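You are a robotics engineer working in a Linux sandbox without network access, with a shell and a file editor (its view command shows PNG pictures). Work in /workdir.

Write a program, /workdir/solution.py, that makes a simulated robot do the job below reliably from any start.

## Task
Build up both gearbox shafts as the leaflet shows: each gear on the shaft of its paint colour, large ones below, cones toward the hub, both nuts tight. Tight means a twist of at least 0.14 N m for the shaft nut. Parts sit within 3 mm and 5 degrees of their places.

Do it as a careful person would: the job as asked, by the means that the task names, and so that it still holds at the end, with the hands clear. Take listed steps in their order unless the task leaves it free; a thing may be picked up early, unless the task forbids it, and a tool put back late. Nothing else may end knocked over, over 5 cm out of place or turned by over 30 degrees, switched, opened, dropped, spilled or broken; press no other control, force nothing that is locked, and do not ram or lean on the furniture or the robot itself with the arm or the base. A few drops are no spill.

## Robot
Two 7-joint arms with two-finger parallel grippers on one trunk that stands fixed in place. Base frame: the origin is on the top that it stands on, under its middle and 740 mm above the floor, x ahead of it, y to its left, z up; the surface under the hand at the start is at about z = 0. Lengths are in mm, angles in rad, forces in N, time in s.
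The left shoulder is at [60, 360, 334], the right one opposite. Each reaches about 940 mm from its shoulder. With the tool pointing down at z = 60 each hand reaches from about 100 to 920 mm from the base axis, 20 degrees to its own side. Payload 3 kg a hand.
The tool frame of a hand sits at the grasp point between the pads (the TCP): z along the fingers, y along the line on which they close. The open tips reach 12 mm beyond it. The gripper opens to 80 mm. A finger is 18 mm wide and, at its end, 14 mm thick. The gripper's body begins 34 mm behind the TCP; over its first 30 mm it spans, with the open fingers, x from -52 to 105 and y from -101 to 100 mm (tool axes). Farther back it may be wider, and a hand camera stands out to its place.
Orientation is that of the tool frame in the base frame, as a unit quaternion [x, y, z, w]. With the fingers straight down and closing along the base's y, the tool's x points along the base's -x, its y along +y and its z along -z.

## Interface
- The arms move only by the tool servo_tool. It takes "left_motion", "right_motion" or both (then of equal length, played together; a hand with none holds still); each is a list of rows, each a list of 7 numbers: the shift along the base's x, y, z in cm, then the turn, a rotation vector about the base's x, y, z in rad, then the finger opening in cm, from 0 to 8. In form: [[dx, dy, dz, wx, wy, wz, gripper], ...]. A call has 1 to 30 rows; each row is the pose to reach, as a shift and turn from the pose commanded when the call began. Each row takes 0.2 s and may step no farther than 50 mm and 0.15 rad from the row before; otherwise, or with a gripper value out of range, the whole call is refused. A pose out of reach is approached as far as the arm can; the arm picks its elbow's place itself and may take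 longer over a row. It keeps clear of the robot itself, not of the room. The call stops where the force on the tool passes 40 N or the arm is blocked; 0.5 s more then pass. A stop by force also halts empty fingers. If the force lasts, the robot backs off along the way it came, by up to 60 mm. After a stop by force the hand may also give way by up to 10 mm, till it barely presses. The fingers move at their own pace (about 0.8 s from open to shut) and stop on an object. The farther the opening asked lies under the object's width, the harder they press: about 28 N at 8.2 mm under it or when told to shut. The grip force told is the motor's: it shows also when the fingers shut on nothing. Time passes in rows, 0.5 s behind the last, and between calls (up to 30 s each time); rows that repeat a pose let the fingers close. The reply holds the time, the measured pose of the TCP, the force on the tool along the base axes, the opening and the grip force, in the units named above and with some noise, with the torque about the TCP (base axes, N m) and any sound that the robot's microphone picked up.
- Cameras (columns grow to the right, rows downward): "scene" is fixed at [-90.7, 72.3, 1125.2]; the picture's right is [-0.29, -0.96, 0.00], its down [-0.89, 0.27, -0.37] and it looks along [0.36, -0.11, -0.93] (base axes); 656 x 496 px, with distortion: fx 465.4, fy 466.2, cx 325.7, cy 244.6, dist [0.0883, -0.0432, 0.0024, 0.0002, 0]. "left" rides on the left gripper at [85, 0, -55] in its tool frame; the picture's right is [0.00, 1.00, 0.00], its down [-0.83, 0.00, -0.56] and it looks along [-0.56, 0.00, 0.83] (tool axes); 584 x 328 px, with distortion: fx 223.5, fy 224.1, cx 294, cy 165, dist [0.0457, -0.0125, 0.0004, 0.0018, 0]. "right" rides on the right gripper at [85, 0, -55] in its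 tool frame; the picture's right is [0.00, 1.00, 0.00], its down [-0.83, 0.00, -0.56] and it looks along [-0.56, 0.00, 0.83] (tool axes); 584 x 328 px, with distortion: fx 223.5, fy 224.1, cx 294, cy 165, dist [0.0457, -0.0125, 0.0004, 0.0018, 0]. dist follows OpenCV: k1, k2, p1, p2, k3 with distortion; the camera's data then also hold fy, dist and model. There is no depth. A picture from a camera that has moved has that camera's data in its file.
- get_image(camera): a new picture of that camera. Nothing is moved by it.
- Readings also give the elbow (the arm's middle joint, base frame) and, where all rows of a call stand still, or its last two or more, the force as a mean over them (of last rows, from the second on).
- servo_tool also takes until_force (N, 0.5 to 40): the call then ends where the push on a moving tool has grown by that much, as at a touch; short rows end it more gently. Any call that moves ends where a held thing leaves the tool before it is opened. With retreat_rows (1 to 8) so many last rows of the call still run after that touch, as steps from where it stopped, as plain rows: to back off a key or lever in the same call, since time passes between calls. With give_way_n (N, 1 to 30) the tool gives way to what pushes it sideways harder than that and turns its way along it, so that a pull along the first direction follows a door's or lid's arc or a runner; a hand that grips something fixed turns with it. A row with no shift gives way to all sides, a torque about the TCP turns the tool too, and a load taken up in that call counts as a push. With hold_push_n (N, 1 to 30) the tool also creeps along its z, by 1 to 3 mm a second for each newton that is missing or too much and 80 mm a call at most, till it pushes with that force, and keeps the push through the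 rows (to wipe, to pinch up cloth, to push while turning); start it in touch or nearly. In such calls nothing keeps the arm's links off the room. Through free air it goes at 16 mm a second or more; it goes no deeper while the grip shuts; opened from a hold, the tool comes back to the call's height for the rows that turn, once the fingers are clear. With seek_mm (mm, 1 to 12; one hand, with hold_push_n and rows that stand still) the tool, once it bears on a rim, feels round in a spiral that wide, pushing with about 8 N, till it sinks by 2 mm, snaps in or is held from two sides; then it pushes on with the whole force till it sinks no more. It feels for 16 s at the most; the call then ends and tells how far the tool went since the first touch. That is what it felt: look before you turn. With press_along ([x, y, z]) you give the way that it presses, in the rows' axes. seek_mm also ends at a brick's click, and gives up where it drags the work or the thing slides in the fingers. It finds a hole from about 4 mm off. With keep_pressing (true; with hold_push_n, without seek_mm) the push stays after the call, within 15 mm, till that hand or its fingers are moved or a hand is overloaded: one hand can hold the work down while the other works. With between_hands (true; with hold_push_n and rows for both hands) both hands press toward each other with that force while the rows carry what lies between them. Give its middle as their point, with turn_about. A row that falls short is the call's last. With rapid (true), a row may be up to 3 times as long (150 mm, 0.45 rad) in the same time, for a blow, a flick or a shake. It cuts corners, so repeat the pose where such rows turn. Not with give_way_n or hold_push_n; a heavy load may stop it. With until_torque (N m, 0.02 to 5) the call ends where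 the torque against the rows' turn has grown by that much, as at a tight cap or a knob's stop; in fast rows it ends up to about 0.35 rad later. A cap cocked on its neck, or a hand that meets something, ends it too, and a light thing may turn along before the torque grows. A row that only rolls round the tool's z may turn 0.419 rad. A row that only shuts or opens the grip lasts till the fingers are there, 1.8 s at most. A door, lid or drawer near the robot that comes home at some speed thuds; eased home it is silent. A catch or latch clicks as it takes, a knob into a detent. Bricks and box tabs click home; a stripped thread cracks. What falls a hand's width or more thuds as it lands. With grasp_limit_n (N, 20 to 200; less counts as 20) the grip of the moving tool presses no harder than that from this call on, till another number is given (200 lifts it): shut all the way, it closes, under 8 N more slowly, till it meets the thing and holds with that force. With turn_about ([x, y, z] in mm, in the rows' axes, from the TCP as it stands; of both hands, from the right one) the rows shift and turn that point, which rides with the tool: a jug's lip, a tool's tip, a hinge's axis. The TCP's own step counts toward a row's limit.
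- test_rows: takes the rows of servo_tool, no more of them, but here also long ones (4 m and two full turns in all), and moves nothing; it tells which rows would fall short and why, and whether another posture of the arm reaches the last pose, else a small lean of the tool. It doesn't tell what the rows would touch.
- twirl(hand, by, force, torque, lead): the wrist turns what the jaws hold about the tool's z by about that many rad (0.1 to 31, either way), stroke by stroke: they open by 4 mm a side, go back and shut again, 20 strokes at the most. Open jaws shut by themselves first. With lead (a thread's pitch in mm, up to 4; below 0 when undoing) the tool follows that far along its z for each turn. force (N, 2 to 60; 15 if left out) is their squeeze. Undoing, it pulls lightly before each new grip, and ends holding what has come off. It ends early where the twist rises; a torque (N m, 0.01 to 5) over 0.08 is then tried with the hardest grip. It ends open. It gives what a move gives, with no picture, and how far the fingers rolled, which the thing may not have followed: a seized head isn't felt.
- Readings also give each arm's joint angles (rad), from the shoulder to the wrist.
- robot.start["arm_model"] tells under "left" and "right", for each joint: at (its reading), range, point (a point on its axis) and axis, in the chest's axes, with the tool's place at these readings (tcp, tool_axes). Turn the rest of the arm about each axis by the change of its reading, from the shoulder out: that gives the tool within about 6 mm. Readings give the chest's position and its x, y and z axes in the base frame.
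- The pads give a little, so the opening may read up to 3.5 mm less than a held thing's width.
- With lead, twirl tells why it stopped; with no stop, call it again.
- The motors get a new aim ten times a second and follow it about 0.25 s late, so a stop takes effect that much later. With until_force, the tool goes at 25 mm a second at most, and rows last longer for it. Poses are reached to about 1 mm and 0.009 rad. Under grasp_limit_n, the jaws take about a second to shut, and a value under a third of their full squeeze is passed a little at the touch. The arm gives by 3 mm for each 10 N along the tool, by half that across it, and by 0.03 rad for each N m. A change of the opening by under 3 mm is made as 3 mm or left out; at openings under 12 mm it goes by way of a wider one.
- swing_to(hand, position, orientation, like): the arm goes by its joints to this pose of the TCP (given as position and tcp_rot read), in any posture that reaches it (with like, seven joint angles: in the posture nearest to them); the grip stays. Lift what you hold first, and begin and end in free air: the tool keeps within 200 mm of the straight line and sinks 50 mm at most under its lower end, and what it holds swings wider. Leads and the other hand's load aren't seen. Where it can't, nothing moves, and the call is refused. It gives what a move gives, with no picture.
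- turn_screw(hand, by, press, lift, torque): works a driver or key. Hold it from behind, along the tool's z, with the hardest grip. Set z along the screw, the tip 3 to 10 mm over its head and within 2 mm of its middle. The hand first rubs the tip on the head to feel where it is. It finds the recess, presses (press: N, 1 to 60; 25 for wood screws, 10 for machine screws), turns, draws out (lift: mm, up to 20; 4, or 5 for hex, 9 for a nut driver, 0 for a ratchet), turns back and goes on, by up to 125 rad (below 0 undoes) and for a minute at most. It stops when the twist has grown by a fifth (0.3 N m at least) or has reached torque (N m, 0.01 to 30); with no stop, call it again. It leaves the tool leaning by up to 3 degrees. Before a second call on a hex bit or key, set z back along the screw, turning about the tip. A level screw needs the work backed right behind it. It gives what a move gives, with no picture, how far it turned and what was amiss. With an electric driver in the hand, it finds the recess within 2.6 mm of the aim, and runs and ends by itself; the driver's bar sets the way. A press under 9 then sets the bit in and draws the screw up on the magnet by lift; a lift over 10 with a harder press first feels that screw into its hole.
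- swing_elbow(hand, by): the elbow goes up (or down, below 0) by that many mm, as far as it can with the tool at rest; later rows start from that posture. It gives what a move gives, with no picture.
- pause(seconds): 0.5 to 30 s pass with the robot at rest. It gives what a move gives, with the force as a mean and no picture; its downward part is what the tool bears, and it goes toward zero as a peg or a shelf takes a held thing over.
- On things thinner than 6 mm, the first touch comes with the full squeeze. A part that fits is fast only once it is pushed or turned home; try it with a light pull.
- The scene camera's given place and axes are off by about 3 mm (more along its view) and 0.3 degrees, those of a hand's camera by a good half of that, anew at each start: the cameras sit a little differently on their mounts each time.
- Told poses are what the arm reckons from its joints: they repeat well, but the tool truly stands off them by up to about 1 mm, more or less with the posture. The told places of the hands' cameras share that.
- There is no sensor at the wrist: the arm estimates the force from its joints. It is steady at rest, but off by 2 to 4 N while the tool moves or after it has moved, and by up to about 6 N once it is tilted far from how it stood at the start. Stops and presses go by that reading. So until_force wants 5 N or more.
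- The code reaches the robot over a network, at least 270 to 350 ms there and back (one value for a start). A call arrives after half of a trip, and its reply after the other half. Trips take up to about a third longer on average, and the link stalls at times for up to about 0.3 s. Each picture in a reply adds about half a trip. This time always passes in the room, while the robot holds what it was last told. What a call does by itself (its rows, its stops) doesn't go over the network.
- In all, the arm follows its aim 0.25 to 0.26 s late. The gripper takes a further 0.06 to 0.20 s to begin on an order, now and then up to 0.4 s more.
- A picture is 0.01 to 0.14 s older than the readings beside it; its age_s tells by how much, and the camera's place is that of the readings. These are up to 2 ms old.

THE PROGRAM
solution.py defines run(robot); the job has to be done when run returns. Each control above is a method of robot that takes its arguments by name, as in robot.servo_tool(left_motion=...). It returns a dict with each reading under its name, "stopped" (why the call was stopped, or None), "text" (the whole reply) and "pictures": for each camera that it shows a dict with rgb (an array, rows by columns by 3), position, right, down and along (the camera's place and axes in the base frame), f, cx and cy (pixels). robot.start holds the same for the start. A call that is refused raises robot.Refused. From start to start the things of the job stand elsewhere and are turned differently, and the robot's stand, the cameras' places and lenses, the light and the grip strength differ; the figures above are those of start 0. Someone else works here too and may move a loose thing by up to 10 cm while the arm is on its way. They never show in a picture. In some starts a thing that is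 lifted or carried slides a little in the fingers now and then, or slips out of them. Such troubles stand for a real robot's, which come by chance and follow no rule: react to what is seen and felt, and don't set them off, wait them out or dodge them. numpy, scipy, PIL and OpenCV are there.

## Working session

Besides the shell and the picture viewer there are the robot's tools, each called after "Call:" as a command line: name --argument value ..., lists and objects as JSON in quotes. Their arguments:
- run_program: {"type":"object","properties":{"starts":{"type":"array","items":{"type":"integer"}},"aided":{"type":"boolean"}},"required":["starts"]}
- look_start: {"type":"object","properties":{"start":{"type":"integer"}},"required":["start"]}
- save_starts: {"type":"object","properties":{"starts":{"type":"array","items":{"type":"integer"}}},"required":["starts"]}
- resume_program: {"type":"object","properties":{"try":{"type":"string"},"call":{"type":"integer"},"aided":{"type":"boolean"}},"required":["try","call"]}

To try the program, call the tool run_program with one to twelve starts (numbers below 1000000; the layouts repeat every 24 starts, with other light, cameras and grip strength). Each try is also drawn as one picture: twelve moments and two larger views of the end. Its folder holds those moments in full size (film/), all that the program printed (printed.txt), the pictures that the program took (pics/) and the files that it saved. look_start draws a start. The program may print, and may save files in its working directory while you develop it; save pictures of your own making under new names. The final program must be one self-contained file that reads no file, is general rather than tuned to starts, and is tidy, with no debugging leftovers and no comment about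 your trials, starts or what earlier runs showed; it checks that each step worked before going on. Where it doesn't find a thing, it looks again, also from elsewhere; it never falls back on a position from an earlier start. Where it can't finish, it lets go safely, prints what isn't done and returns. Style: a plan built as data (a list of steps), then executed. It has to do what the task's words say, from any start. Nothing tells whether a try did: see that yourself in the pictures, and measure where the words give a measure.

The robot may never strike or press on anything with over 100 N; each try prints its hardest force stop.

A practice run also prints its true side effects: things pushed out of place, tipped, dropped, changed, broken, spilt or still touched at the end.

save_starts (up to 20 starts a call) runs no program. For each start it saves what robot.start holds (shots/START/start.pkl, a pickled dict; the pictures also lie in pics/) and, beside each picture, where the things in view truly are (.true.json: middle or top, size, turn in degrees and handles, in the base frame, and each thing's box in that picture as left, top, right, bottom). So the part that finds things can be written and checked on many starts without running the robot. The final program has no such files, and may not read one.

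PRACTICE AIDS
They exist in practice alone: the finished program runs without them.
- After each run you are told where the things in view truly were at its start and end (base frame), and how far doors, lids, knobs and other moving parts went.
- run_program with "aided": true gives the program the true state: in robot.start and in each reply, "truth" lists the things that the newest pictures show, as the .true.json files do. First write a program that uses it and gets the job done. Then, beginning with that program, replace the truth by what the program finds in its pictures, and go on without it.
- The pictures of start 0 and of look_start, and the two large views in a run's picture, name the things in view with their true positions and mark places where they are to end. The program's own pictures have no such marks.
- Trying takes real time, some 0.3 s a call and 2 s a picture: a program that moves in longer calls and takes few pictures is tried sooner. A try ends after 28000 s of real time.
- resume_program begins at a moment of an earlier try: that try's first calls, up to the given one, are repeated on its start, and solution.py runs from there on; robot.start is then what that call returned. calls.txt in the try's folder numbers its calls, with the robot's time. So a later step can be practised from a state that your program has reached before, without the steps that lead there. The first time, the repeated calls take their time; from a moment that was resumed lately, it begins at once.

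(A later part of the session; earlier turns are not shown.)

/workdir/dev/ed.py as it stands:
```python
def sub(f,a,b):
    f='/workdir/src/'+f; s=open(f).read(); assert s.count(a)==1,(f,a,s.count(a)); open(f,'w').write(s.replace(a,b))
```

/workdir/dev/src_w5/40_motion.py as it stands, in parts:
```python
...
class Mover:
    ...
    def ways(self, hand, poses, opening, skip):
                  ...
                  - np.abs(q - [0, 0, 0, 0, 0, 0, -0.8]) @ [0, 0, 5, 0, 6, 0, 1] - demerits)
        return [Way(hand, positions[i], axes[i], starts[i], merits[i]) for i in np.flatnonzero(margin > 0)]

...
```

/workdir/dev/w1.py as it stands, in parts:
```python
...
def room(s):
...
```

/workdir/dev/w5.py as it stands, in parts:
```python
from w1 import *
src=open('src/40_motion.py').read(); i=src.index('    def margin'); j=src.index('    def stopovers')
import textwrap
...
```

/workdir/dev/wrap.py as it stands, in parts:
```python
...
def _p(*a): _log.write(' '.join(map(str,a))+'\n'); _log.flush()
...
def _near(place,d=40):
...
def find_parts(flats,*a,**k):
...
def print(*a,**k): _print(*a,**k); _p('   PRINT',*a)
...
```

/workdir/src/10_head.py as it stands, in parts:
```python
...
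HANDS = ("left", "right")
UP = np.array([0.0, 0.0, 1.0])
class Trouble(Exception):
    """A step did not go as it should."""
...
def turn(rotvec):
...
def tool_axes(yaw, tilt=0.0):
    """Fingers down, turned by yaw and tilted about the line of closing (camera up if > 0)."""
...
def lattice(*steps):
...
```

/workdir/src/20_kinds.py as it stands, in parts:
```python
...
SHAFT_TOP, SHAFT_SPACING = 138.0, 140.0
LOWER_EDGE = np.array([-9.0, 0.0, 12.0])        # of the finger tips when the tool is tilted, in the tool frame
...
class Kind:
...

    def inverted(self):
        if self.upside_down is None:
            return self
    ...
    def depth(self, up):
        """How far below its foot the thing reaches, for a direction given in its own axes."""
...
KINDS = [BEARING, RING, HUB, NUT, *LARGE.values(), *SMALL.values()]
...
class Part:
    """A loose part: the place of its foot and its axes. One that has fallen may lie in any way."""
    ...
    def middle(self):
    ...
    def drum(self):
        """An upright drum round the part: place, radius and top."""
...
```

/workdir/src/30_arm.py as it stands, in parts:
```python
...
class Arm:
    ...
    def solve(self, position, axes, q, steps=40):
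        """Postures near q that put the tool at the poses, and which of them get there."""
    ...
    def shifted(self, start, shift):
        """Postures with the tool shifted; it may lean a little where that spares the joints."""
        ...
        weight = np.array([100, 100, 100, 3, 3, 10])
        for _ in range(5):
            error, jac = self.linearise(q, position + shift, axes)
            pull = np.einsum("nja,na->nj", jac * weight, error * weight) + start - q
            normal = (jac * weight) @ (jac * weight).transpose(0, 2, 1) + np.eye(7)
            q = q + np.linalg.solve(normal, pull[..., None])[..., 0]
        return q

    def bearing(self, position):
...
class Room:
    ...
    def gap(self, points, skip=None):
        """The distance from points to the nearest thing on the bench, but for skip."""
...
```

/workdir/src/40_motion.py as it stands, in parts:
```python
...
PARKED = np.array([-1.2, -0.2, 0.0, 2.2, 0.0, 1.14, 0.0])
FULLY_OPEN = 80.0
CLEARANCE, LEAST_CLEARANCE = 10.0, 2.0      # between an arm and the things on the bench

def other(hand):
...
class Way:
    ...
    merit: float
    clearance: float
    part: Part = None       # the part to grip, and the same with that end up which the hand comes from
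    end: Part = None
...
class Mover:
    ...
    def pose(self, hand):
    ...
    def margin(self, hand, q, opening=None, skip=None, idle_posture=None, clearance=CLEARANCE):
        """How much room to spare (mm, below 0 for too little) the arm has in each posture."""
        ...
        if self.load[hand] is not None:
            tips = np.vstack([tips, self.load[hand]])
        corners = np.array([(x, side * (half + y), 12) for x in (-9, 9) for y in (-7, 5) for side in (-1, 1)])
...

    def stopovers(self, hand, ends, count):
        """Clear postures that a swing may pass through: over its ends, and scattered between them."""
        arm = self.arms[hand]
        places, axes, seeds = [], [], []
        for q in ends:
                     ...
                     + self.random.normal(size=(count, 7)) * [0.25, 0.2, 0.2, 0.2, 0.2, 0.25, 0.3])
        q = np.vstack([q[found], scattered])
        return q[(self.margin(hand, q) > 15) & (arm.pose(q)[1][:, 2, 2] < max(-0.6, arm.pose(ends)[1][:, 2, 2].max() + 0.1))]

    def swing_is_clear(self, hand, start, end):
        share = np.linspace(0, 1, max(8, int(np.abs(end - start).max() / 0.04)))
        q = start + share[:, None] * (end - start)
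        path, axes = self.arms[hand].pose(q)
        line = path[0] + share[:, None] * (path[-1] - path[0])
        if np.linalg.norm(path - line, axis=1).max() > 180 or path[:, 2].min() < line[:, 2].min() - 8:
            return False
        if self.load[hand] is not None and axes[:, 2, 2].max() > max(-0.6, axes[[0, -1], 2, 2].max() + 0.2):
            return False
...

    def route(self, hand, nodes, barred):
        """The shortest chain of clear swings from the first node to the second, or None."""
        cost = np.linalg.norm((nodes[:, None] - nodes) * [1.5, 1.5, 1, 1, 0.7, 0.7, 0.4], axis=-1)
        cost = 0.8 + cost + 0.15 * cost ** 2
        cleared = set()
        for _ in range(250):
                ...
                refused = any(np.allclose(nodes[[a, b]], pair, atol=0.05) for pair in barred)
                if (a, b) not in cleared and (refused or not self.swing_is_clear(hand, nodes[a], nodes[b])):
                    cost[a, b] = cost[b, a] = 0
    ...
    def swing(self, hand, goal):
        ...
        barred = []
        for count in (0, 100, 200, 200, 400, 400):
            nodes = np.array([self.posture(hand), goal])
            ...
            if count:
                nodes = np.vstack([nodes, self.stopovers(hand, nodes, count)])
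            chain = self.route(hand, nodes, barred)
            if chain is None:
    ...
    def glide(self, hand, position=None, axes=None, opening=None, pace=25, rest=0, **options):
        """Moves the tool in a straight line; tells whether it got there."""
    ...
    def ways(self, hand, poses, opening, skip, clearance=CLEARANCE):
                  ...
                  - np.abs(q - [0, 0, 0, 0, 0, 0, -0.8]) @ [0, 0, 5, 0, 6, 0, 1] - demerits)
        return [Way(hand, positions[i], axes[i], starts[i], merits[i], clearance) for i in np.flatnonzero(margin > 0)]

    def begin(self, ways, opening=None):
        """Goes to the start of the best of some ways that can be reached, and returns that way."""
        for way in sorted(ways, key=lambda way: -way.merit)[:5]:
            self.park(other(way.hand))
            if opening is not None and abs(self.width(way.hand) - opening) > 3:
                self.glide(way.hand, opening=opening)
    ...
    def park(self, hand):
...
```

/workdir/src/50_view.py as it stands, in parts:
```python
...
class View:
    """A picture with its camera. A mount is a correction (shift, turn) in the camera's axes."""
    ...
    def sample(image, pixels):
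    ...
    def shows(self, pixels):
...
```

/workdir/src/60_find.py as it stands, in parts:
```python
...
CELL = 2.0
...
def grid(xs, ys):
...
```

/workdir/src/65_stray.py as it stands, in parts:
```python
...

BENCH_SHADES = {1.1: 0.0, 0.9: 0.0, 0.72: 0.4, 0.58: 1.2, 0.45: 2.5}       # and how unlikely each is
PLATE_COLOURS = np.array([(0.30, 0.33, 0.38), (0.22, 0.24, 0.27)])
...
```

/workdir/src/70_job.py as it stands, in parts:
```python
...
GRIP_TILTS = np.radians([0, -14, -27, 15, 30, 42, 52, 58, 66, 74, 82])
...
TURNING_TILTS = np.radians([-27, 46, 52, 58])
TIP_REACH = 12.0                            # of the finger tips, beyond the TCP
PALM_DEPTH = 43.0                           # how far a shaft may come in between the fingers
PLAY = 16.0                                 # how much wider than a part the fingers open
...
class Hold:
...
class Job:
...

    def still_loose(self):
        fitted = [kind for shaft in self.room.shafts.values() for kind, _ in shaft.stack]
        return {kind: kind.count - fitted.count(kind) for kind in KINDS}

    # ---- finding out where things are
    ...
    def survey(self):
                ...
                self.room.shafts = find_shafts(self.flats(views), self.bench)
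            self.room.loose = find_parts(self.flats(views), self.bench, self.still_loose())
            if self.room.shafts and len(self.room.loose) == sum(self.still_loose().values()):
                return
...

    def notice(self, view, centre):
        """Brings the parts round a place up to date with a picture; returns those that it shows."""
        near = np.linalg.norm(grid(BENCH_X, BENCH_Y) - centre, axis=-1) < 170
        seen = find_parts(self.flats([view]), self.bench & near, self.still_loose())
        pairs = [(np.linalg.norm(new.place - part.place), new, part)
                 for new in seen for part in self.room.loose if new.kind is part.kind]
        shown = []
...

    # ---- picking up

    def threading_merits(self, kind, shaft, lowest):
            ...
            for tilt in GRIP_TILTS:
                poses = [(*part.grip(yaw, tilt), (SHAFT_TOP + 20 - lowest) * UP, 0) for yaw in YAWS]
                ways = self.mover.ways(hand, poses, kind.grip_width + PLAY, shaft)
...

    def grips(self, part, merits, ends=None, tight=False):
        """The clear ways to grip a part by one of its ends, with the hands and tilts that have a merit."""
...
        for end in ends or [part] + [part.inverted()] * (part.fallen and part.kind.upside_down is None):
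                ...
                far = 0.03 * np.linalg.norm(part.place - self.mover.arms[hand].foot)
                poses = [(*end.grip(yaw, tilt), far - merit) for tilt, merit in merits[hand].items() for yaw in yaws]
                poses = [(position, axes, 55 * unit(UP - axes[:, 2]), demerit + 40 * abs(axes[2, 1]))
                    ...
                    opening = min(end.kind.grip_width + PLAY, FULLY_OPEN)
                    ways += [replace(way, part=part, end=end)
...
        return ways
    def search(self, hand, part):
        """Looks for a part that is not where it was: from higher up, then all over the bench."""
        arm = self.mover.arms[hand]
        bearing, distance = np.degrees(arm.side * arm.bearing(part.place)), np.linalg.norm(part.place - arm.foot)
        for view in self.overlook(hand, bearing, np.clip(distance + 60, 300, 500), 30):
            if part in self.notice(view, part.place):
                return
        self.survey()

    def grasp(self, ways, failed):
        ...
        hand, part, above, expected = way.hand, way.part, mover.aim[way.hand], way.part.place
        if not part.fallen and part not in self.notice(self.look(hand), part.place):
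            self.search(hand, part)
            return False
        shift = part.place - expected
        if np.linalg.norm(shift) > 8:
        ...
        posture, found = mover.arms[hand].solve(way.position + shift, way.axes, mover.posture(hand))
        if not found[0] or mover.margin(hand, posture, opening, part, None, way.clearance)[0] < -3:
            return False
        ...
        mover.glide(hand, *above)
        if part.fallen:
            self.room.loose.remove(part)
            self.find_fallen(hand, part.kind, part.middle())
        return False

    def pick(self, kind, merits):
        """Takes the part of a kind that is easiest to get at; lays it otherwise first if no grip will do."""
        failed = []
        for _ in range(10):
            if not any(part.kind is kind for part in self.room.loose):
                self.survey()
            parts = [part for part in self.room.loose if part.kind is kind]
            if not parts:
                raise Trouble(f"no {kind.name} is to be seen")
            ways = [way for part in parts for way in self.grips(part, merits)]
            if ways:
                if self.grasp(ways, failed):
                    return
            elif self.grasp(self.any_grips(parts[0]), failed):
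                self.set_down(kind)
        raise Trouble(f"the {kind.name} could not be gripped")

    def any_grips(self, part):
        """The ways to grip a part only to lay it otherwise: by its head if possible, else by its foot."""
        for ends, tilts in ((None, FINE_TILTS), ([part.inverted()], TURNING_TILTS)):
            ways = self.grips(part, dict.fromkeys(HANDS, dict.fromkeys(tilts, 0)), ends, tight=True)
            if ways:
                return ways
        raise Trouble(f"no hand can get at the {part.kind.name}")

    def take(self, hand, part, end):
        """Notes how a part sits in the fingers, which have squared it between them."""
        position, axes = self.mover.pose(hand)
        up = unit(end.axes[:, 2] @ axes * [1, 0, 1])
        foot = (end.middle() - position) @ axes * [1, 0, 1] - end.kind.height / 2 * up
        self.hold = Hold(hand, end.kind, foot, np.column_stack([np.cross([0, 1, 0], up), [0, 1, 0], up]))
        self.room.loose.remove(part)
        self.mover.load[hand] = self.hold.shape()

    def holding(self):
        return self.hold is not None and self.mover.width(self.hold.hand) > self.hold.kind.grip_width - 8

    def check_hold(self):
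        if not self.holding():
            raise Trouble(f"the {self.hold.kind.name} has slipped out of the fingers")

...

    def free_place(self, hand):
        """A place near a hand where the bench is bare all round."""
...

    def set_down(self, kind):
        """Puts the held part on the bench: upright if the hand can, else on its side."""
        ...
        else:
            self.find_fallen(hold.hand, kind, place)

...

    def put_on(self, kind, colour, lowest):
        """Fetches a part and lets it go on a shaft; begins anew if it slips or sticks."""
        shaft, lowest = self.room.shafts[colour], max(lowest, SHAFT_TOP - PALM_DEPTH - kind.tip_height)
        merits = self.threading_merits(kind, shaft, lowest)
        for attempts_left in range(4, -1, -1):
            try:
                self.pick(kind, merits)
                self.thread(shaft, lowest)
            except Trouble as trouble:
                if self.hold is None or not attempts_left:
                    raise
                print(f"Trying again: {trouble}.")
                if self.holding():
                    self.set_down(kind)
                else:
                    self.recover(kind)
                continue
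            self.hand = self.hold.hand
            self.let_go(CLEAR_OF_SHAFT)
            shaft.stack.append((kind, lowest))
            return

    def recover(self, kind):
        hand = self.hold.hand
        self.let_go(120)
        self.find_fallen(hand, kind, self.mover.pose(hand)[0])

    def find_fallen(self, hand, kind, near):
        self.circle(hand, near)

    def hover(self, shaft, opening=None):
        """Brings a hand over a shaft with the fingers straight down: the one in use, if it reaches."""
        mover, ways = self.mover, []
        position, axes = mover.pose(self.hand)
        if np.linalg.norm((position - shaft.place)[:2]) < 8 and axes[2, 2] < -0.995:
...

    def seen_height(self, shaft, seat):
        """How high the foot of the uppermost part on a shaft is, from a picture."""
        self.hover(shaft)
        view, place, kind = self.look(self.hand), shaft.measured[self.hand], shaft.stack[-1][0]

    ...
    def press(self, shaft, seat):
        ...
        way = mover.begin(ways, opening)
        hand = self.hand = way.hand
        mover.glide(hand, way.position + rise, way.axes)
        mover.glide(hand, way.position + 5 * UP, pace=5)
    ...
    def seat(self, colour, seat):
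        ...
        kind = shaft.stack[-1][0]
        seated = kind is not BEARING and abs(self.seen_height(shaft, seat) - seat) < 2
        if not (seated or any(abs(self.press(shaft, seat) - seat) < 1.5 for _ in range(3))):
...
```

```bash
cd /workdir && python - <<'E'
import sys; sys.path.insert(0,'dev')
from ed import sub
# ---- level, low carrying
f='40_motion.py'
sub(f,"tips = np.vstack([tips, self.load[hand]])","tips = np.vstack([tips, self.load[hand].shape()])")
sub(f,'''    def stopovers(self, hand, ends, count):
        """Clear postures that a swing may pass through: over its ends, and scattered between them."""
        arm = self.arms[hand]
''','''    def lean(self, hand, q):
        """How far from upright the hand holds its load in each posture, or else how far its fingers tilt."""
        up = -UP if self.load[hand] is None else self.load[hand].axes[:, 2]
        return np.arccos(np.clip(self.arms[hand].pose(q)[1][:, 2] @ up, -1, 1))

    def levelled(self, hand, q):
        """Postures near q that hold the load upright, and no higher than the shafts call for."""
        positions, axes = self.arms[hand].pose(q)
        positions[:, 2] = np.minimum(positions[:, 2], CARRYING_HEIGHT)
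        axes = turn(np.cross(axes @ self.load[hand].axes[:, 2], UP) / np.sinc(self.lean(hand, q) / np.pi)[:, None]) @ axes
        q, found = self.arms[hand].solve(positions, axes, q, 20)
        return q[found]

    def stopovers(self, hand, ends, count, sway):
        """Clear postures that a swing may pass through: over its ends, and scattered between them."""
        arm = self.arms[hand]
''')
sub(f,'''        q = np.vstack([q[found], scattered])
        return q[(self.margin(hand, q) > 15) & (arm.pose(q)[1][:, 2, 2] < max(-0.6, arm.pose(ends)[1][:, 2, 2].max() + 0.1))]

    def swing_is_clear(self, hand, start, end):''','''        if self.load[hand] is not None and sway < FREE_SWAY:
            scattered = self.levelled(hand, scattered)
        q = np.vstack([q[found], scattered])
        return q[(self.margin(hand, q) > 15) & (self.lean(hand, q) < max(FREE_SWAY, self.lean(hand, ends).max() + 0.1))]

    def swing_is_clear(self, hand, start, end, sway):''')
sub(f,'''        path, axes = self.arms[hand].pose(q)
''','''        path, lean = self.arms[hand].pose(q)[0], self.lean(hand, q)
''')
sub(f,'''axes[:, 2, 2].max() > max(-0.6, axes[[0, -1], 2, 2].max() + 0.2):''','''lean.max() > max(lean[0], lean[-1]) + sway:''')
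sub(f,'def route(self, hand, nodes, barred):','def route(self, hand, nodes, barred, sway):')
sub(f,'''        cost = 0.8 + cost + 0.15 * cost ** 2
''','''        too_high = np.maximum(self.arms[hand].pose(nodes)[0][:, 2] - CARRYING_HEIGHT, 0) * (self.load[hand] is not None)
        cost = 0.8 + cost + 0.15 * cost ** 2 + 0.01 * (too_high[:, None] + too_high)
''')
sub(f,'self.swing_is_clear(hand, nodes[a], nodes[b])','self.swing_is_clear(hand, nodes[a], nodes[b], sway)')
sub(f,'for count in (0, 100, 200, 200, 400, 400):','for count, sway in ((0, 0.15), (100, 0.15), (200, 0.15), (200, 0.3), (400, FREE_SWAY), (400, FREE_SWAY)):')
sub(f,'self.stopovers(hand, nodes, count)','self.stopovers(hand, nodes, count, sway)')
sub(f,'self.route(hand, nodes, barred)','self.route(hand, nodes, barred, sway)')
sub(f,'CLEARANCE, LEAST','''CARRYING_HEIGHT = 200.0
FREE_SWAY = 0.9                             # how far a load may be tilted on its way, if it cannot be kept level
CLEARANCE, LEAST''')
sub(f,'''        for way in sorted(ways, key=lambda way: -way.merit)[:5]:
            self.park(other(way.hand))
''','''        for _ in range(5):
            way = max(ways, key=lambda way: way.merit, default=None)
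            if way is None:
                break
            ways = [each for each in ways if each.hand != way.hand or np.abs(each.start - way.start).max() > 0.35]
            self.park(other(way.hand))
''')
f='70_job.py'
sub(f,'self.mover.load[hand] = self.hold.shape()','self.mover.load[hand] = self.hold')
# ---- survey and notice leave fallen parts alone
sub(f,'''        return {kind: kind.count - fitted.count(kind) for kind in KINDS}
''','''        fallen = [part.kind for part in self.room.loose if part.fallen]
        return {kind: kind.count - (fitted + fallen).count(kind) for kind in KINDS}

    def upright_parts(self, views, where):
        for place, radius, _ in (part.drum() for part in self.room.loose if part.fallen):
            where = where & (np.linalg.norm(grid(BENCH_X, BENCH_Y) - place * [1, 1, 0], axis=-1) > radius + 10)
        return find_parts(self.flats(views), where, self.still_upright())
''')
sub(f,'def still_loose(self):','def still_upright(self):')
sub(f,'''            self.room.loose = find_parts(self.flats(views), self.bench, self.still_loose())
            if self.room.shafts and len(self.room.loose) == sum(self.still_loose().values()):''','''            parts = self.upright_parts(views, self.bench)
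            self.room.loose = parts + [part for part in self.room.loose if part.fallen]
            if self.room.shafts and len(parts) == sum(self.still_upright().values()):''')
sub(f,'''    def notice(self, view, centre):
        """Brings the parts round a place up to date with a picture; returns those that it shows."""''','''    def notice(self, view, centre, but=None):
        """Brings the upright parts round a place up to date with a picture; returns those that it shows."""''')
sub(f,'seen = find_parts(self.flats([view]), self.bench & near, self.still_loose())','seen = [part for part in self.upright_parts([view], self.bench & near) if part.kind is not but]')
sub(f,'for new in seen for part in self.room.loose if new.kind is part.kind]','for new in seen for part in self.room.loose if new.kind is part.kind and not part.fallen]')
sub(f,'''    # ---- picking up
''','''    def fallen_in(self, views, kind):
        """How a part may lie that is not yet accounted for in some pictures, the best fit first."""
        clues = [Clues(view, self.room, self.bench) for view in views]
        poses = [fit_fallen(clues, kind, place, self.room) for place in odd_places(clues, kind, 3)] if views else []
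        return [part for fit, part in sorted(poses, key=lambda pose: -pose[0]) if fit > LEAST_FIT]

    def fallen_near(self, hand, kind, place):
        views = self.circle(hand, place) or self.circle(other(hand), place)
        for view in views[-1:]:
            self.notice(view, place * [1, 1, 0], but=kind)
        return self.fallen_in(views, kind)

    def confirm(self, hand, guesses, looked_at=None):
        """Notes the first of some guesses at a fallen part that a close look bears out; tells if one did."""
        for guess in guesses:
            parts = [guess]
            if looked_at is None or np.linalg.norm((guess.middle() - looked_at)[:2]) > 60:
                reach = {each: np.linalg.norm(guess.place - self.mover.arms[each].foot) for each in HANDS}
                hand = min(HANDS, key=lambda each: abs(reach[each] - 500) + 100 * (each != hand))
                parts = self.fallen_near(hand, guess.kind, guess.middle())
            if parts and np.linalg.norm(parts[0].middle() - guess.middle()) < 60:
                self.room.loose.append(parts[0].settled())
                return True
        return False

    def find_near(self, hand, kind, place):
        return self.confirm(hand, self.fallen_near(hand, kind, place), place)

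    def find_anywhere(self, kind):
        views = []
        for poses in (SURVEY, SECOND_LOOK):
            views += self.tour(poses)
            if self.confirm(HANDS[0], self.fallen_in(views, kind)):
                return
        raise Trouble(f"no {kind.name} is to be seen")

    def find_again(self, hand, kind, place):
        if not self.find_near(hand, kind, place):
            self.find_anywhere(kind)

    def still_lies(self, view, part):
        """Whether a picture shows a fallen part as it was."""
        others = replace(self.room, loose=[each for each in self.room.loose if each is not part])
        floor = part.place[2] - part.kind.depth(part.axes[2])
        fit, now = best_pose([Clues(view, others, self.bench)], part.kind, part.middle(), [part.axes[:, 2]],
                             lattice(*[np.arange(-12, 13, 2.0)] * 2), [floor], 1.5)[0]
        return fit > 0.5 * LEAST_FIT and np.linalg.norm(now.middle() - part.middle()) < 6

    # ---- picking up
''')
sub(f,'''        if not part.fallen and part not in self.notice(self.look(hand), part.place):
            self.search(hand, part)
            return False
''','''        view = self.look(hand)
        if not (self.still_lies(view, part) if part.fallen else part in self.notice(view, part.place)):
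            self.search(hand, part)
            return False
''')
sub(f,'''        if part.fallen:
            self.room.loose.remove(part)
            self.find_fallen(hand, part.kind, part.middle())
        return False
''','''        if part.fallen:
            self.search(hand, part)
        return False
''')
sub(f,'''        """Looks for a part that is not where it was: from higher up, then all over the bench."""
        arm = self.mover.arms[hand]
        bearing, distance = np.degrees(arm.side * arm.bearing(part.place)), np.linalg.norm(part.place - arm.foot)
        for view in self.overlook(hand, bearing, np.clip(distance + 60, 300, 500), 30):
            if part in self.notice(view, part.place):
                return
        self.survey()
''','''        """Looks for a part that is not as it was: from higher up, from all sides, then all over the bench."""
        arm = self.mover.arms[hand]
        bearing, distance = np.degrees(arm.side * arm.bearing(part.place)), np.linalg.norm(part.place - arm.foot)
        if not part.fallen:
            for view in self.overlook(hand, bearing, np.clip(distance + 60, 300, 500), 30):
                if part in self.notice(view, part.place):
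                    return
        self.room.loose.remove(part)
        self.find_again(hand, part.kind, part.middle())
''')
a=open('src/70_job.py').read(); i=a.index('    def pick(self'); j=a.index('    def take(self')
a=a[:i]+'''    def pick(self, kind, merits):
        """Takes the part of a kind that is easiest to get at; lays it otherwise first if no grip will do."""
        failed = []
        for _ in range(12):
            if not any(part.kind is kind for part in self.room.loose):
                self.find_anywhere(kind)
            parts = [part for part in self.room.loose if part.kind is kind]
            ways = [way for part in parts for way in self.grips(part, merits)]
            if any(sum(map(way.is_like, failed)) < 2 for way in ways):
                if self.grasp(ways, failed):
                    return
                continue
            ways = self.any_grips(parts[0])
            if not any(sum(map(way.is_like, failed)) < 2 for way in ways):
                self.drag(parts[0])
            elif self.grasp(ways, failed):
                self.set_down(kind)
        raise Trouble(f"the {kind.name} could not be gripped")

    def any_grips(self, part):
        """The ways to grip a part only to lay it otherwise: by its head if possible, else by its foot."""
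        anyhow, turning = (dict.fromkeys(HANDS, dict.fromkeys(tilts, 0)) for tilts in (GRIP_TILTS, TURNING_TILTS))
        return self.grips(part, anyhow) or self.grips(part, turning, [part.inverted()])

    def drag(self, part):
        """Draws a part to where there is more room, with one finger tip in its bore or on its top."""
        mover, spot = self.mover, part.middle() - 2.5 * UP
        pulls = [turn([0, 0, yaw]) @ [length, 0, 0] for yaw in YAWS[::2] for length in (55, 100)]
        needed = min(part.kind.radius, self.room.gap(spot * [1, 1, 0] + 35 * UP, part)) - 2
        pulls = [pull for pull in pulls
                 if self.room.gap(np.linspace(spot, spot + pull, 8) * [1, 1, 0] + 35 * UP, part).min() > needed]
        tools = [tool_axes(yaw, tilt) for tilt in GRIP_TILTS[:7] for yaw in YAWS]
        poses = [(spot - axes @ (LOWER_EDGE * [np.sign(round(axes[2, 0], 3)), 0, 1] + [0, side * FINGER_OFFSET, 0]), axes)
                 for axes in tools for side in (-1, 1)]
        starts = [way for hand in HANDS for way in mover.ways(
            hand, [(*pose, 70 * UP, 0) for pose in poses], FULLY_OPEN, part, LEAST_CLEARANCE)]
        for pull in sorted(pulls, key=lambda pull: -self.room_round((spot + pull)[None] * [1, 1, 0], part)[0]):
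            ways = [way for way in starts if mover.margin(
                way.hand, mover.arms[way.hand].shifted(way.start[None], pull - 70 * UP), FULLY_OPEN, part, PARKED,
                LEAST_CLEARANCE)[0] > 0]
            if ways:
                break
        else:
            raise Trouble(f"no hand can get at the {part.kind.name}")
        way = mover.begin(ways, FULLY_OPEN)
        hand = way.hand
        mover.glide(hand, way.position + (part.drum()[2] - spot[2] + 8) * UP, way.axes, until_force=12)
        mover.glide(hand, way.position, pace=2, until_force=8)
        mover.glide(hand, mover.aim[hand][0] + pull, pace=4, until_force=20)
        mover.glide(hand, mover.aim[hand][0] + 70 * UP)
        self.room.loose.remove(part)
        self.find_again(hand, part.kind, spot + pull)

'''+a[j:]
i=a.index('    def free_place(self'); j=a.index('    def set_down(self')
a=a[:i]+'''    def room_round(self, places, skip=None):
        """How far places on the bench are from its edge, from the things on it and from the robot."""
        to_edge = cv2.distanceTransform(np.pad(self.bench, 1).astype(np.uint8), cv2.DIST_L2, 3) * CELL
        posts = [np.zeros(3)] + [arm.foot for arm in self.mover.arms.values()]
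        return np.min([View.sample(to_edge, cells_behind(places, 1000 * UP) + 1), self.room.gap(places, skip),
                       *(np.linalg.norm(places - post, axis=1) - 100 for post in posts)], 0)

    def free_place(self, hand):
        """A place near a hand where the bench is bare all round."""
        cells = grid(BENCH_X, BENCH_Y)[::8, ::8].reshape(-1, 3)
        reach = np.linalg.norm(cells - self.mover.arms[hand].foot, axis=1)
        away = np.linalg.norm(cells - self.mover.pose(hand)[0], axis=1)
        return cells[(np.minimum(self.room_round(cells), 150) - 0.4 * np.abs(reach - 460) - 0.1 * away).argmax()]

'''+a[j:]
i=a.index('    def put_on(self'); j=a.index('    def hover(self')
a=a[:i]+'''    def put_on(self, kind, colour, lowest):
        """Fetches a part and lets it go on a shaft; begins anew if it slips or sticks."""
        shaft, lowest = self.room.shafts[colour], max(lowest, SHAFT_TOP - PALM_DEPTH - kind.tip_height)
        merits = self.threading_merits(kind, shaft, lowest)
        for attempts_left in range(7, -1, -1):
            try:
                if self.holding():
                    self.set_down(kind)
                elif self.hold is not None and self.fell_on(shaft, kind):
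                    break
                self.pick(kind, merits)
                self.thread(shaft, lowest)
                self.let_go(CLEAR_OF_SHAFT)
                break
            except Trouble as trouble:
                if self.hold is None or not attempts_left:
                    raise
                print(f"Trying again: {trouble}.")
        shaft.stack.append((kind, lowest))

    def fell_on(self, shaft, kind):
        """Finds a part that has slipped; tells whether it has fallen onto its shaft."""
        place = self.mover.pose(self.hand)[0]
        self.let_go(CLEAR_OF_SHAFT)
        hand = self.hand
        if self.find_near(hand, kind, place):
            return False
        lowest = max([seat for _, seat in shaft.stack], default=36) + 4
        if np.linalg.norm((place - shaft.place)[:2]) < 60 and self.seen_height(shaft, kind, lowest) < SHAFT_TOP:
            return True
        self.find_anywhere(kind)
        return False

'''+a[j:]
open('src/70_job.py','w').write(a)
sub(f,"        hand = self.hand\n        if self.find_near(hand, kind, place):","        if self.find_near(self.hand, kind, place):")
sub(f,"self.find_fallen(hold.hand, kind, place)","self.find_again(hold.hand, kind, place)")
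sub(f,'''        self.room.loose.remove(part)
        self.mover.load[hand] = self.hold''','''        self.room.loose.remove(part)
        self.hand, self.mover.load[hand] = hand, self.hold''')
sub(f,'''    def seen_height(self, shaft, seat):
        """How high the foot of the uppermost part on a shaft is, from a picture."""
        self.hover(shaft)
        view, place, kind = self.look(self.hand), shaft.measured[self.hand], shaft.stack[-1][0]''','''    def seen_height(self, shaft, kind, seat):
        """How high a picture shows the foot of the uppermost part on a shaft; infinite if it shows none."""
        self.hover(shaft)
        view, place = self.look(self.hand), shaft.measured[self.hand]''')
sub(f,'self.seen_height(shaft, seat) - seat','self.seen_height(shaft, kind, seat) - seat')
sub(f,'''    def grips(self, part, merits, ends=None, tight=False):''','''    def grips(self, part, merits, ends=None):''')
sub(f,"ways, (yaws, clearance) = [], (FINE_YAWS, LEAST_CLEARANCE) if tight else (YAWS, CLEARANCE)","ways = []")
sub(f,'for yaw in yaws]','for yaw in YAWS]')
sub(f,'''                    ways += [replace(way, part=part, end=end)
                             for way in self.mover.ways(hand, poses, opening, part, clearance)]''','''                    ways += [replace(way, part=part, end=end) for way in self.mover.ways(hand, poses, opening, part)]''')
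sub(f,"FINE_YAWS, FINE_TILTS = np.radians(np.arange(0, 360, 4)), np.radians(np.arange(-28, 53, 4))\n","")
sub(f,'mover.margin(hand, posture, opening, part, None, way.clearance)[0] < -3:','mover.margin(hand, posture, opening, part)[0] < -4:')
sub(f,"PALM_DEPTH =","FINGER_OFFSET = 47.0                        # from the TCP to the middle of a finger, when fully open\nPALM_DEPTH =")
sub('40_motion.py','merits[i], clearance)','merits[i])')
sub('40_motion.py','    clearance: float\n','')
sub('65_stray.py','BENCH_SHADES =','LEAST_FIT = 0.45\nBENCH_SHADES =')
sub('20_kinds.py','''    def inverted(self):
        """The same part, with''','''    def settled(self):
        """The same part; one that lies flat on the bench with the right end up counts as fallen no more."""
        up = self.axes[2, 2] if self.kind.upside_down else abs(self.axes[2, 2])
        flat = up > 0.99 and self.middle()[2] < self.kind.height / 2 + 5
        return Part(self.kind, self.middle() * [1, 1, 0]) if flat else self

    def inverted(self):
        """The same part, with''')
E
cat >> dev/wrap.py <<'E'
_ff=fit_fallen
def fit_fallen(*a):
    f,p=_ff(*a); _p('   fallen',p.kind.name,round(float(f),2),p.middle(),p.axes[:,2],_near(p.middle(),15)); return f,p
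_sl=Job.still_lies
def _s(self,v,p):
    r=_sl(self,v,p); _p('   still_lies',r,_near(p.middle(),30)); return r
Job.still_lies=_s
E
grep -n "def rows" -A6 src/40_motion.py | head -8; sh dev/res.sh 040_start91 277
```

```text
194:    def rows(self, hand, position, axes, pace):
195-        start, start_axes = self.aim[hand]
196-        shift, twist = position - start, Rotation.from_matrix(axes @ start_axes.T).as_rotvec()
197-        count = int(np.clip(np.ceil(max(np.linalg.norm(shift) / pace, np.linalg.norm(twist) / 0.12)), 1, 26))
198-        return [[*(shift * i / count / 10).tolist(), *(twist * i / count).tolist(), self.asked[hand] / 10]
199-                for i in range(1, count + 1)]
200-
```

Call:
resume_program --try "040_start91" --call 277 --aided true

```text
start 91: the program ran to its end; ended at 1227 s after 167 calls; force stops 0; side effects: none; picture: runs/045_start91/film.png
truly, at the start (base frame, mm): ball bearing middle [132.0, 168.0, 7.0], turned 147.0 degrees; large yellow marked gear middle [335.0, 600.0, 14.0], turned -158.0 degrees; brass synchro ring middle [167.0, 278.0, 4.0], turned -117.0 degrees; small yellow marked gear middle [258.0, -73.0, 14.0], turned -149.0 degrees; ball bearing middle [407.0, 60.0, 7.0], turned 114.0 degrees; large blue marked gear middle [408.0, -33.0, 14.0], turned -16.0 degrees; brass synchro ring middle [119.0, -134.0, 4.0], turned -1.0 degrees; synchro hub middle [156.0, -31.0, 11.0], turned -23.0 degrees; brass synchro ring middle [349.0, -137.0, 4.0], turned -84.0 degrees; shaft nut middle [415.0, 185.0, 7.0], turned -149.0 degrees; shaft nut middle [420.0, 323.0, 7.0], turned 175.0 degrees; leaflet middle [585.0, 160.0, 133.0], turned -92.0 degrees
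truly, at the end (base frame, mm): large yellow marked gear middle [310.0, 230.0, 68.0], turned 130.0 degrees; brass synchro ring middle [310.0, 230.0, 99.0], turned 25.0 degrees; synchro hub middle [310.0, 90.0, 88.0], turned 122.0 degrees; brass synchro ring middle [310.0, 90.0, 99.0], turned 157.0 degrees; small yellow marked gear middle [310.0, 230.0, 109.0], turned 173.0 degrees; large blue marked gear middle [310.0, 90.0, 68.0], turned 31.0 degrees; synchro hub middle [310.0, 230.0, 88.0], turned -165.0 degrees; small blue marked gear middle [310.0, 90.0, 109.0], turned -35.0 degrees; shaft nut middle [310.0, 90.0, 130.0], turned 141.0 degrees; shaft nut middle [310.0, 230.0, 130.0], turned -177.0 degrees
Trying again: the small blue gear has slipped out of the fingers.
Both shafts are built up and both nuts are tight.
```

```bash
cd /workdir && wc -l src/*.py && cat dev/mk.sh dev/res.sh && cat runs/045_start91/log.txt | tail -80
```

```text
   55 src/10_head.py
  134 src/20_kinds.py
  186 src/30_arm.py
  252 src/40_motion.py
  195 src/50_view.py
  189 src/60_find.py
  104 src/65_stray.py
  562 src/70_job.py
   37 src/80_plan.py
 1714 total
cd /workdir; cat src/*.py dev/wrap.py "$@" > solution.py; python -m py_compile solution.py
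# usage: res.sh run call [last step]
cd /workdir; sh dev/mk.sh $4; echo "_RESUME=('$1',$2,${3:-None})" >> solution.py
chest position: [0.1, -0.0, 334.0]
chest axes: [[1.0, 0.0, 0.0], [0.0, 1.0, 0.0], [0.0, 0.0, 1.0]]
stopped in row 3 (left hand): it sank and bears again, or is held from two sides; the commanded pose is now the measured one
    380  800.5 servo_ l [308.  231.1 149.9] [ 0.9 -1.6  0.4] 40.1   
    381  801.5 servo_ l [308.2 231.  168.1] [ 0.1  0.1 -2.1] 40.1   
## tighten that shaft nut call 381 19
    382  805.4 swing_ l [237.4 816.8 368.9] [-0.3 -3.4 -1.2] 40.1   
    383  808.6 swing_ r [ 641.3 -358.9  558.6] [-0.2  0.9 -1.4] 76.4   
    384  812.2 swing_ r [310.2 229.9 168.9] [-0.8  1.  -0.1] 76.4   
   way 24 right 36 yaw 67 tilt 0 [ 1.17  0.47 -0.    1.86 -0.    0.82  0.  ] 
    385  813.9 servo_ r [310.2 229.8 168.6] [-0.9  1.1 -0.1] 19.8   
    386  816.4 servo_ r [310.4 230.4 157.8] [-0.8 -1.5  0. ] 19.8 stopped in row 9 (right hand): FORCE  
    387  818.2 servo_ r [309.1 230.1 167.7] [0.3 2.1 0.6] 19.8   
    388  819.7 servo_ r [309.2 230.  167.6] [0.3 2.1 0.7] 39.8   
    389  820.8 servo_ r [309.  230.4 148.1] [-1.   1.2  0. ] 39.8   
    390  884.5 twirl r [309.8 229.9 144.2] [ 0.1 -0.1  0.2] 42.0 [0.06, 0.18, 0.11] 17.628   
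    391  886.0 servo_ r [309.1 230.7 168. ] [ 0.   1.2 -1. ] 39.0   
    392  887.5 servo_ r [309.3 230.7 168. ] [-0.7  0.9 -0.8] 20.0   
    393  890.2 servo_ r [309.5 230.7 153.5] [-1.3  0.9  0.5] 19.9 stopped in row 9 (right hand): FORCE  
    394  891.3 servo_ r [310.  229.9 168. ] [-0.3  1.2 -0.7] 20.0   
    395  892.5 servo_ r [309.3 230.5 167.7] [-0.2  1.  -0.2] 40.0   
    396  893.8 servo_ r [309.9 230.3 143.8] [ 0.5  1.4 -1.4] 40.0   
    397  954.7 twirl r [309.8 230.3 140.1] [-0.4  1.3 -0.6] 42.0 [-0.06, 0.15, 0.07] 15.708   
    398  956.0 servo_ r [309.5 230.2 167.9] [ 0.1  1.8 -0.7] 39.0   
    399  957.6 servo_ r [309.6 230.3 167.9] [-0.7  1.2 -0.8] 20.0   
    400  960.9 servo_ r [310.1 230.7 149.8] [-0.1  2.6  1.1] 20.0 stopped in row 12 (right hand): FORCE  
    401  961.9 servo_ r [308.7 230.  168.1] [ 0.2  1.3 -0.7] 20.0   
    402  963.2 servo_ r [309.1 230.  168. ] [ 0.9  1.3 -0.7] 40.0   
    403  964.4 servo_ r [309.2 230.3 140.3] [0.  0.9 0.1] 40.0   
    404 1001.5 twirl r [309.9 230.5 138.7] [ 0.4  2.1 -0.3] 41.8 [-0.17, 0.08, 0.06] 4.817 the twist at the wrist rose to the torque asked for  
    405 1002.7 servo_ r [309.7 230.1 167.8] [-0.5  0.3 -1.1] 41.8   
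## put a shaft nut on the blue shaft call 405 20
    406 1006.2 swing_ r [ 621.9 -335.2  456.2] [-0.3  1.  -1.4] 41.8   
    407 1009.5 swing_ r [ 238.6 -816.7  368.8] [-0.5  1.2  0.1] 41.8   
    408 1012.0 swing_ l [358.  507.4  95. ] [ 1.8 -2.1 -0.7] 40.1   
    409 1014.2 swing_ l [419.9 186.9  72.2] [ 0.3 -0.1 -1.5] 40.1   
   way 12 left 49 yaw 30 tilt 15 [0.31 0.2  0.1  2.61 0.42 0.51 0.54] 
    410 pic [ 85.51   0.32 -53.82]
   found 1 [('shaft nut', 414, 184, 0.84)]
   loc shaft nut 0.93 [414.28 185.3    0.  ] [('shaft nut', [415.0, 185.0, 7.0], 0, [0.0, 13.0])]
    411 1018.0 servo_ l [414.4 185.6  17.3] [-0.2  0.   0.2] 40.1   
    412 1019.2 servo_ l [414.5 185.7  17.5] [-0.1 -0.1  0.4] 26.6   
    413 1020.7 servo_ l [420.7 187.5  71.9] [-0.4 -1.5 -2.7] 26.6   
    414 1022.5 swing_ l [407.1 123.5 200.5] [ 0.9 -0.6 -2.4] 26.4   
    415 1024.4 swing_ l [309.5  90.2 175.6] [ 1.3 -2.4 -0.7] 26.4   
   way 24 left 61 yaw -47 tilt 15 [ 0.82 -0.13  0.    2.64  0.    0.89  0.  ] 
    416 pic [ 85.78  -0.02 -53.79]
   fit shaft nut [-0.5  -0.13  0.56 -0.   -0.  ] 0.7 [308.87  90.63 158.65] [('shaft nut', [310.0, 90.0, 164.0], 1, [158.0, 171.0]), ('rked gear', [310.0, 90.0, 109.0], 0, [95.0, 123.0])]
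   fit shaft nut [ 1.79 -0.08 -1.46 -0.   -0.07] 0.76 [310.86  88.54 156.68] [('shaft nut', [310.0, 90.0, 164.0], 1, [158.0, 171.0]), ('rked gear', [310.0, 90.0, 109.0], 0, [95.0, 123.0])]
    417 1026.2 servo_ l [310.2  89.9 159.8] [-0.4 -1.4 -0.7] 26.4   
    418 1028.1 servo_ l [309.9  90.2 150.2] [-1.  -1.8  1.4] 26.3 stopped in row 6 (left hand): FORCE  
    419 1029.3 servo_ l [309.9  90.2 150.1] [-1.  -1.9  0.9] 40.3   
    420 1030.4 servo_ l [309.9  90.5 168.4] [ 0.1 -1.2 -1.3] 40.3   
## tighten that shaft nut call 420 21
    421 1031.9 swing_ l [309.6  91.  167.9] [-1.6 -2.1 -0.4] 40.3   
   way 48 left 58 yaw -47 tilt 0 [ 0.82 -0.23  0.    2.82  0.    0.55 -0.  ] 
    422 1033.1 servo_ l [309.6  91.  167.8] [-1.7 -2.  -0.4] 20.3   
    423 1035.5 servo_ l [309.9  90.9 157.1] [ 1.6 -1.1  0.6] 20.3 stopped in row 7 (left hand): FORCE  
    424 1036.5 servo_ l [308.7  90.9 168.6] [ 0.8 -2.2  0. ] 20.3   
    425 1037.8 servo_ l [308.9  91.  168.6] [ 2.2 -1.9  0.3] 40.3   
    426 1038.8 servo_ l [309.4  90.8 147.5] [ 1.2 -2.7 -1. ] 40.3   
    427 1105.2 twirl l [309.5  90.9 142.2] [-0.5 -3.1 -1.3] 41.8 [0.35, -0.05, -0.07] 19.199   
    428 1106.4 servo_ l [309.5  91.2 168.6] [-0.3 -3.1 -2.4] 41.8   
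    429 1107.9 servo_ l [309.3  91.1 168.3] [ 0.6 -3.  -1.6] 19.7   
    430 1110.8 servo_ l [309.5  90.9 152.4] [ 1.3 -1.9  1.1] 19.7 stopped in row 10 (left hand): FORCE  
    431 1111.8 servo_ l [309.3  91.  168.3] [ 1.9 -2.9 -0.8] 19.7   
    432 1113.3 servo_ l [309.4  91.  168.2] [ 2.6 -2.7 -0.9] 39.7   
    433 1114.5 servo_ l [309.6  91.1 143.3] [ 0.  -1.7 -1. ] 39.7   
    434 1176.0 twirl l [309.7  90.6 139.5] [ 0.4 -1.  -0.2] 37.6 [0.23, 0.08, -0.14] 15.533   
    435 1177.2 servo_ l [309.4  90.9 169.2] [-1.  -1.8  0.8] 40.6   
    436 1178.8 servo_ l [309.2  90.8 168.9] [-0.7 -1.8  1. ] 19.6   
    437 1182.1 servo_ l [309.7  90.2 148.8] [ 1.2 -3.8  0.9] 19.6 stopped in row 12 (left hand): FORCE  
    438 1183.1 servo_ l [308.8  91.1 168.9] [ 1.  -3.  -0.6] 19.6   
    439 1184.5 servo_ l [308.9  90.9 168.7] [ 1.3 -3.1 -0.8] 39.6   
    440 1185.8 servo_ l [308.8  91.  139. ] [-2.  -1.9 -1.3] 39.6   
    441 1220.0 twirl l [309.5  90.7 138.3] [-0.9 -2.6 -1. ] 37.7 [0.24, -0.07, -0.12] 3.211 the twist at the wrist rose to the torque asked for  
    442 1221.3 servo_ l [309.2  91.7 168.2] [ 0.9 -2.3 -1.1] 40.7   
   PRINT Both shafts are built up and both nuts are tight.
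    443 1223.8 swing_ l [511.9 574.7 370.8] [-0.5 -3.  -1.1] 40.7   
    444 1226.6 swing_ l [237.2 816.4 368.3] [ 1.9 -3.   0.7] 40.7   
```

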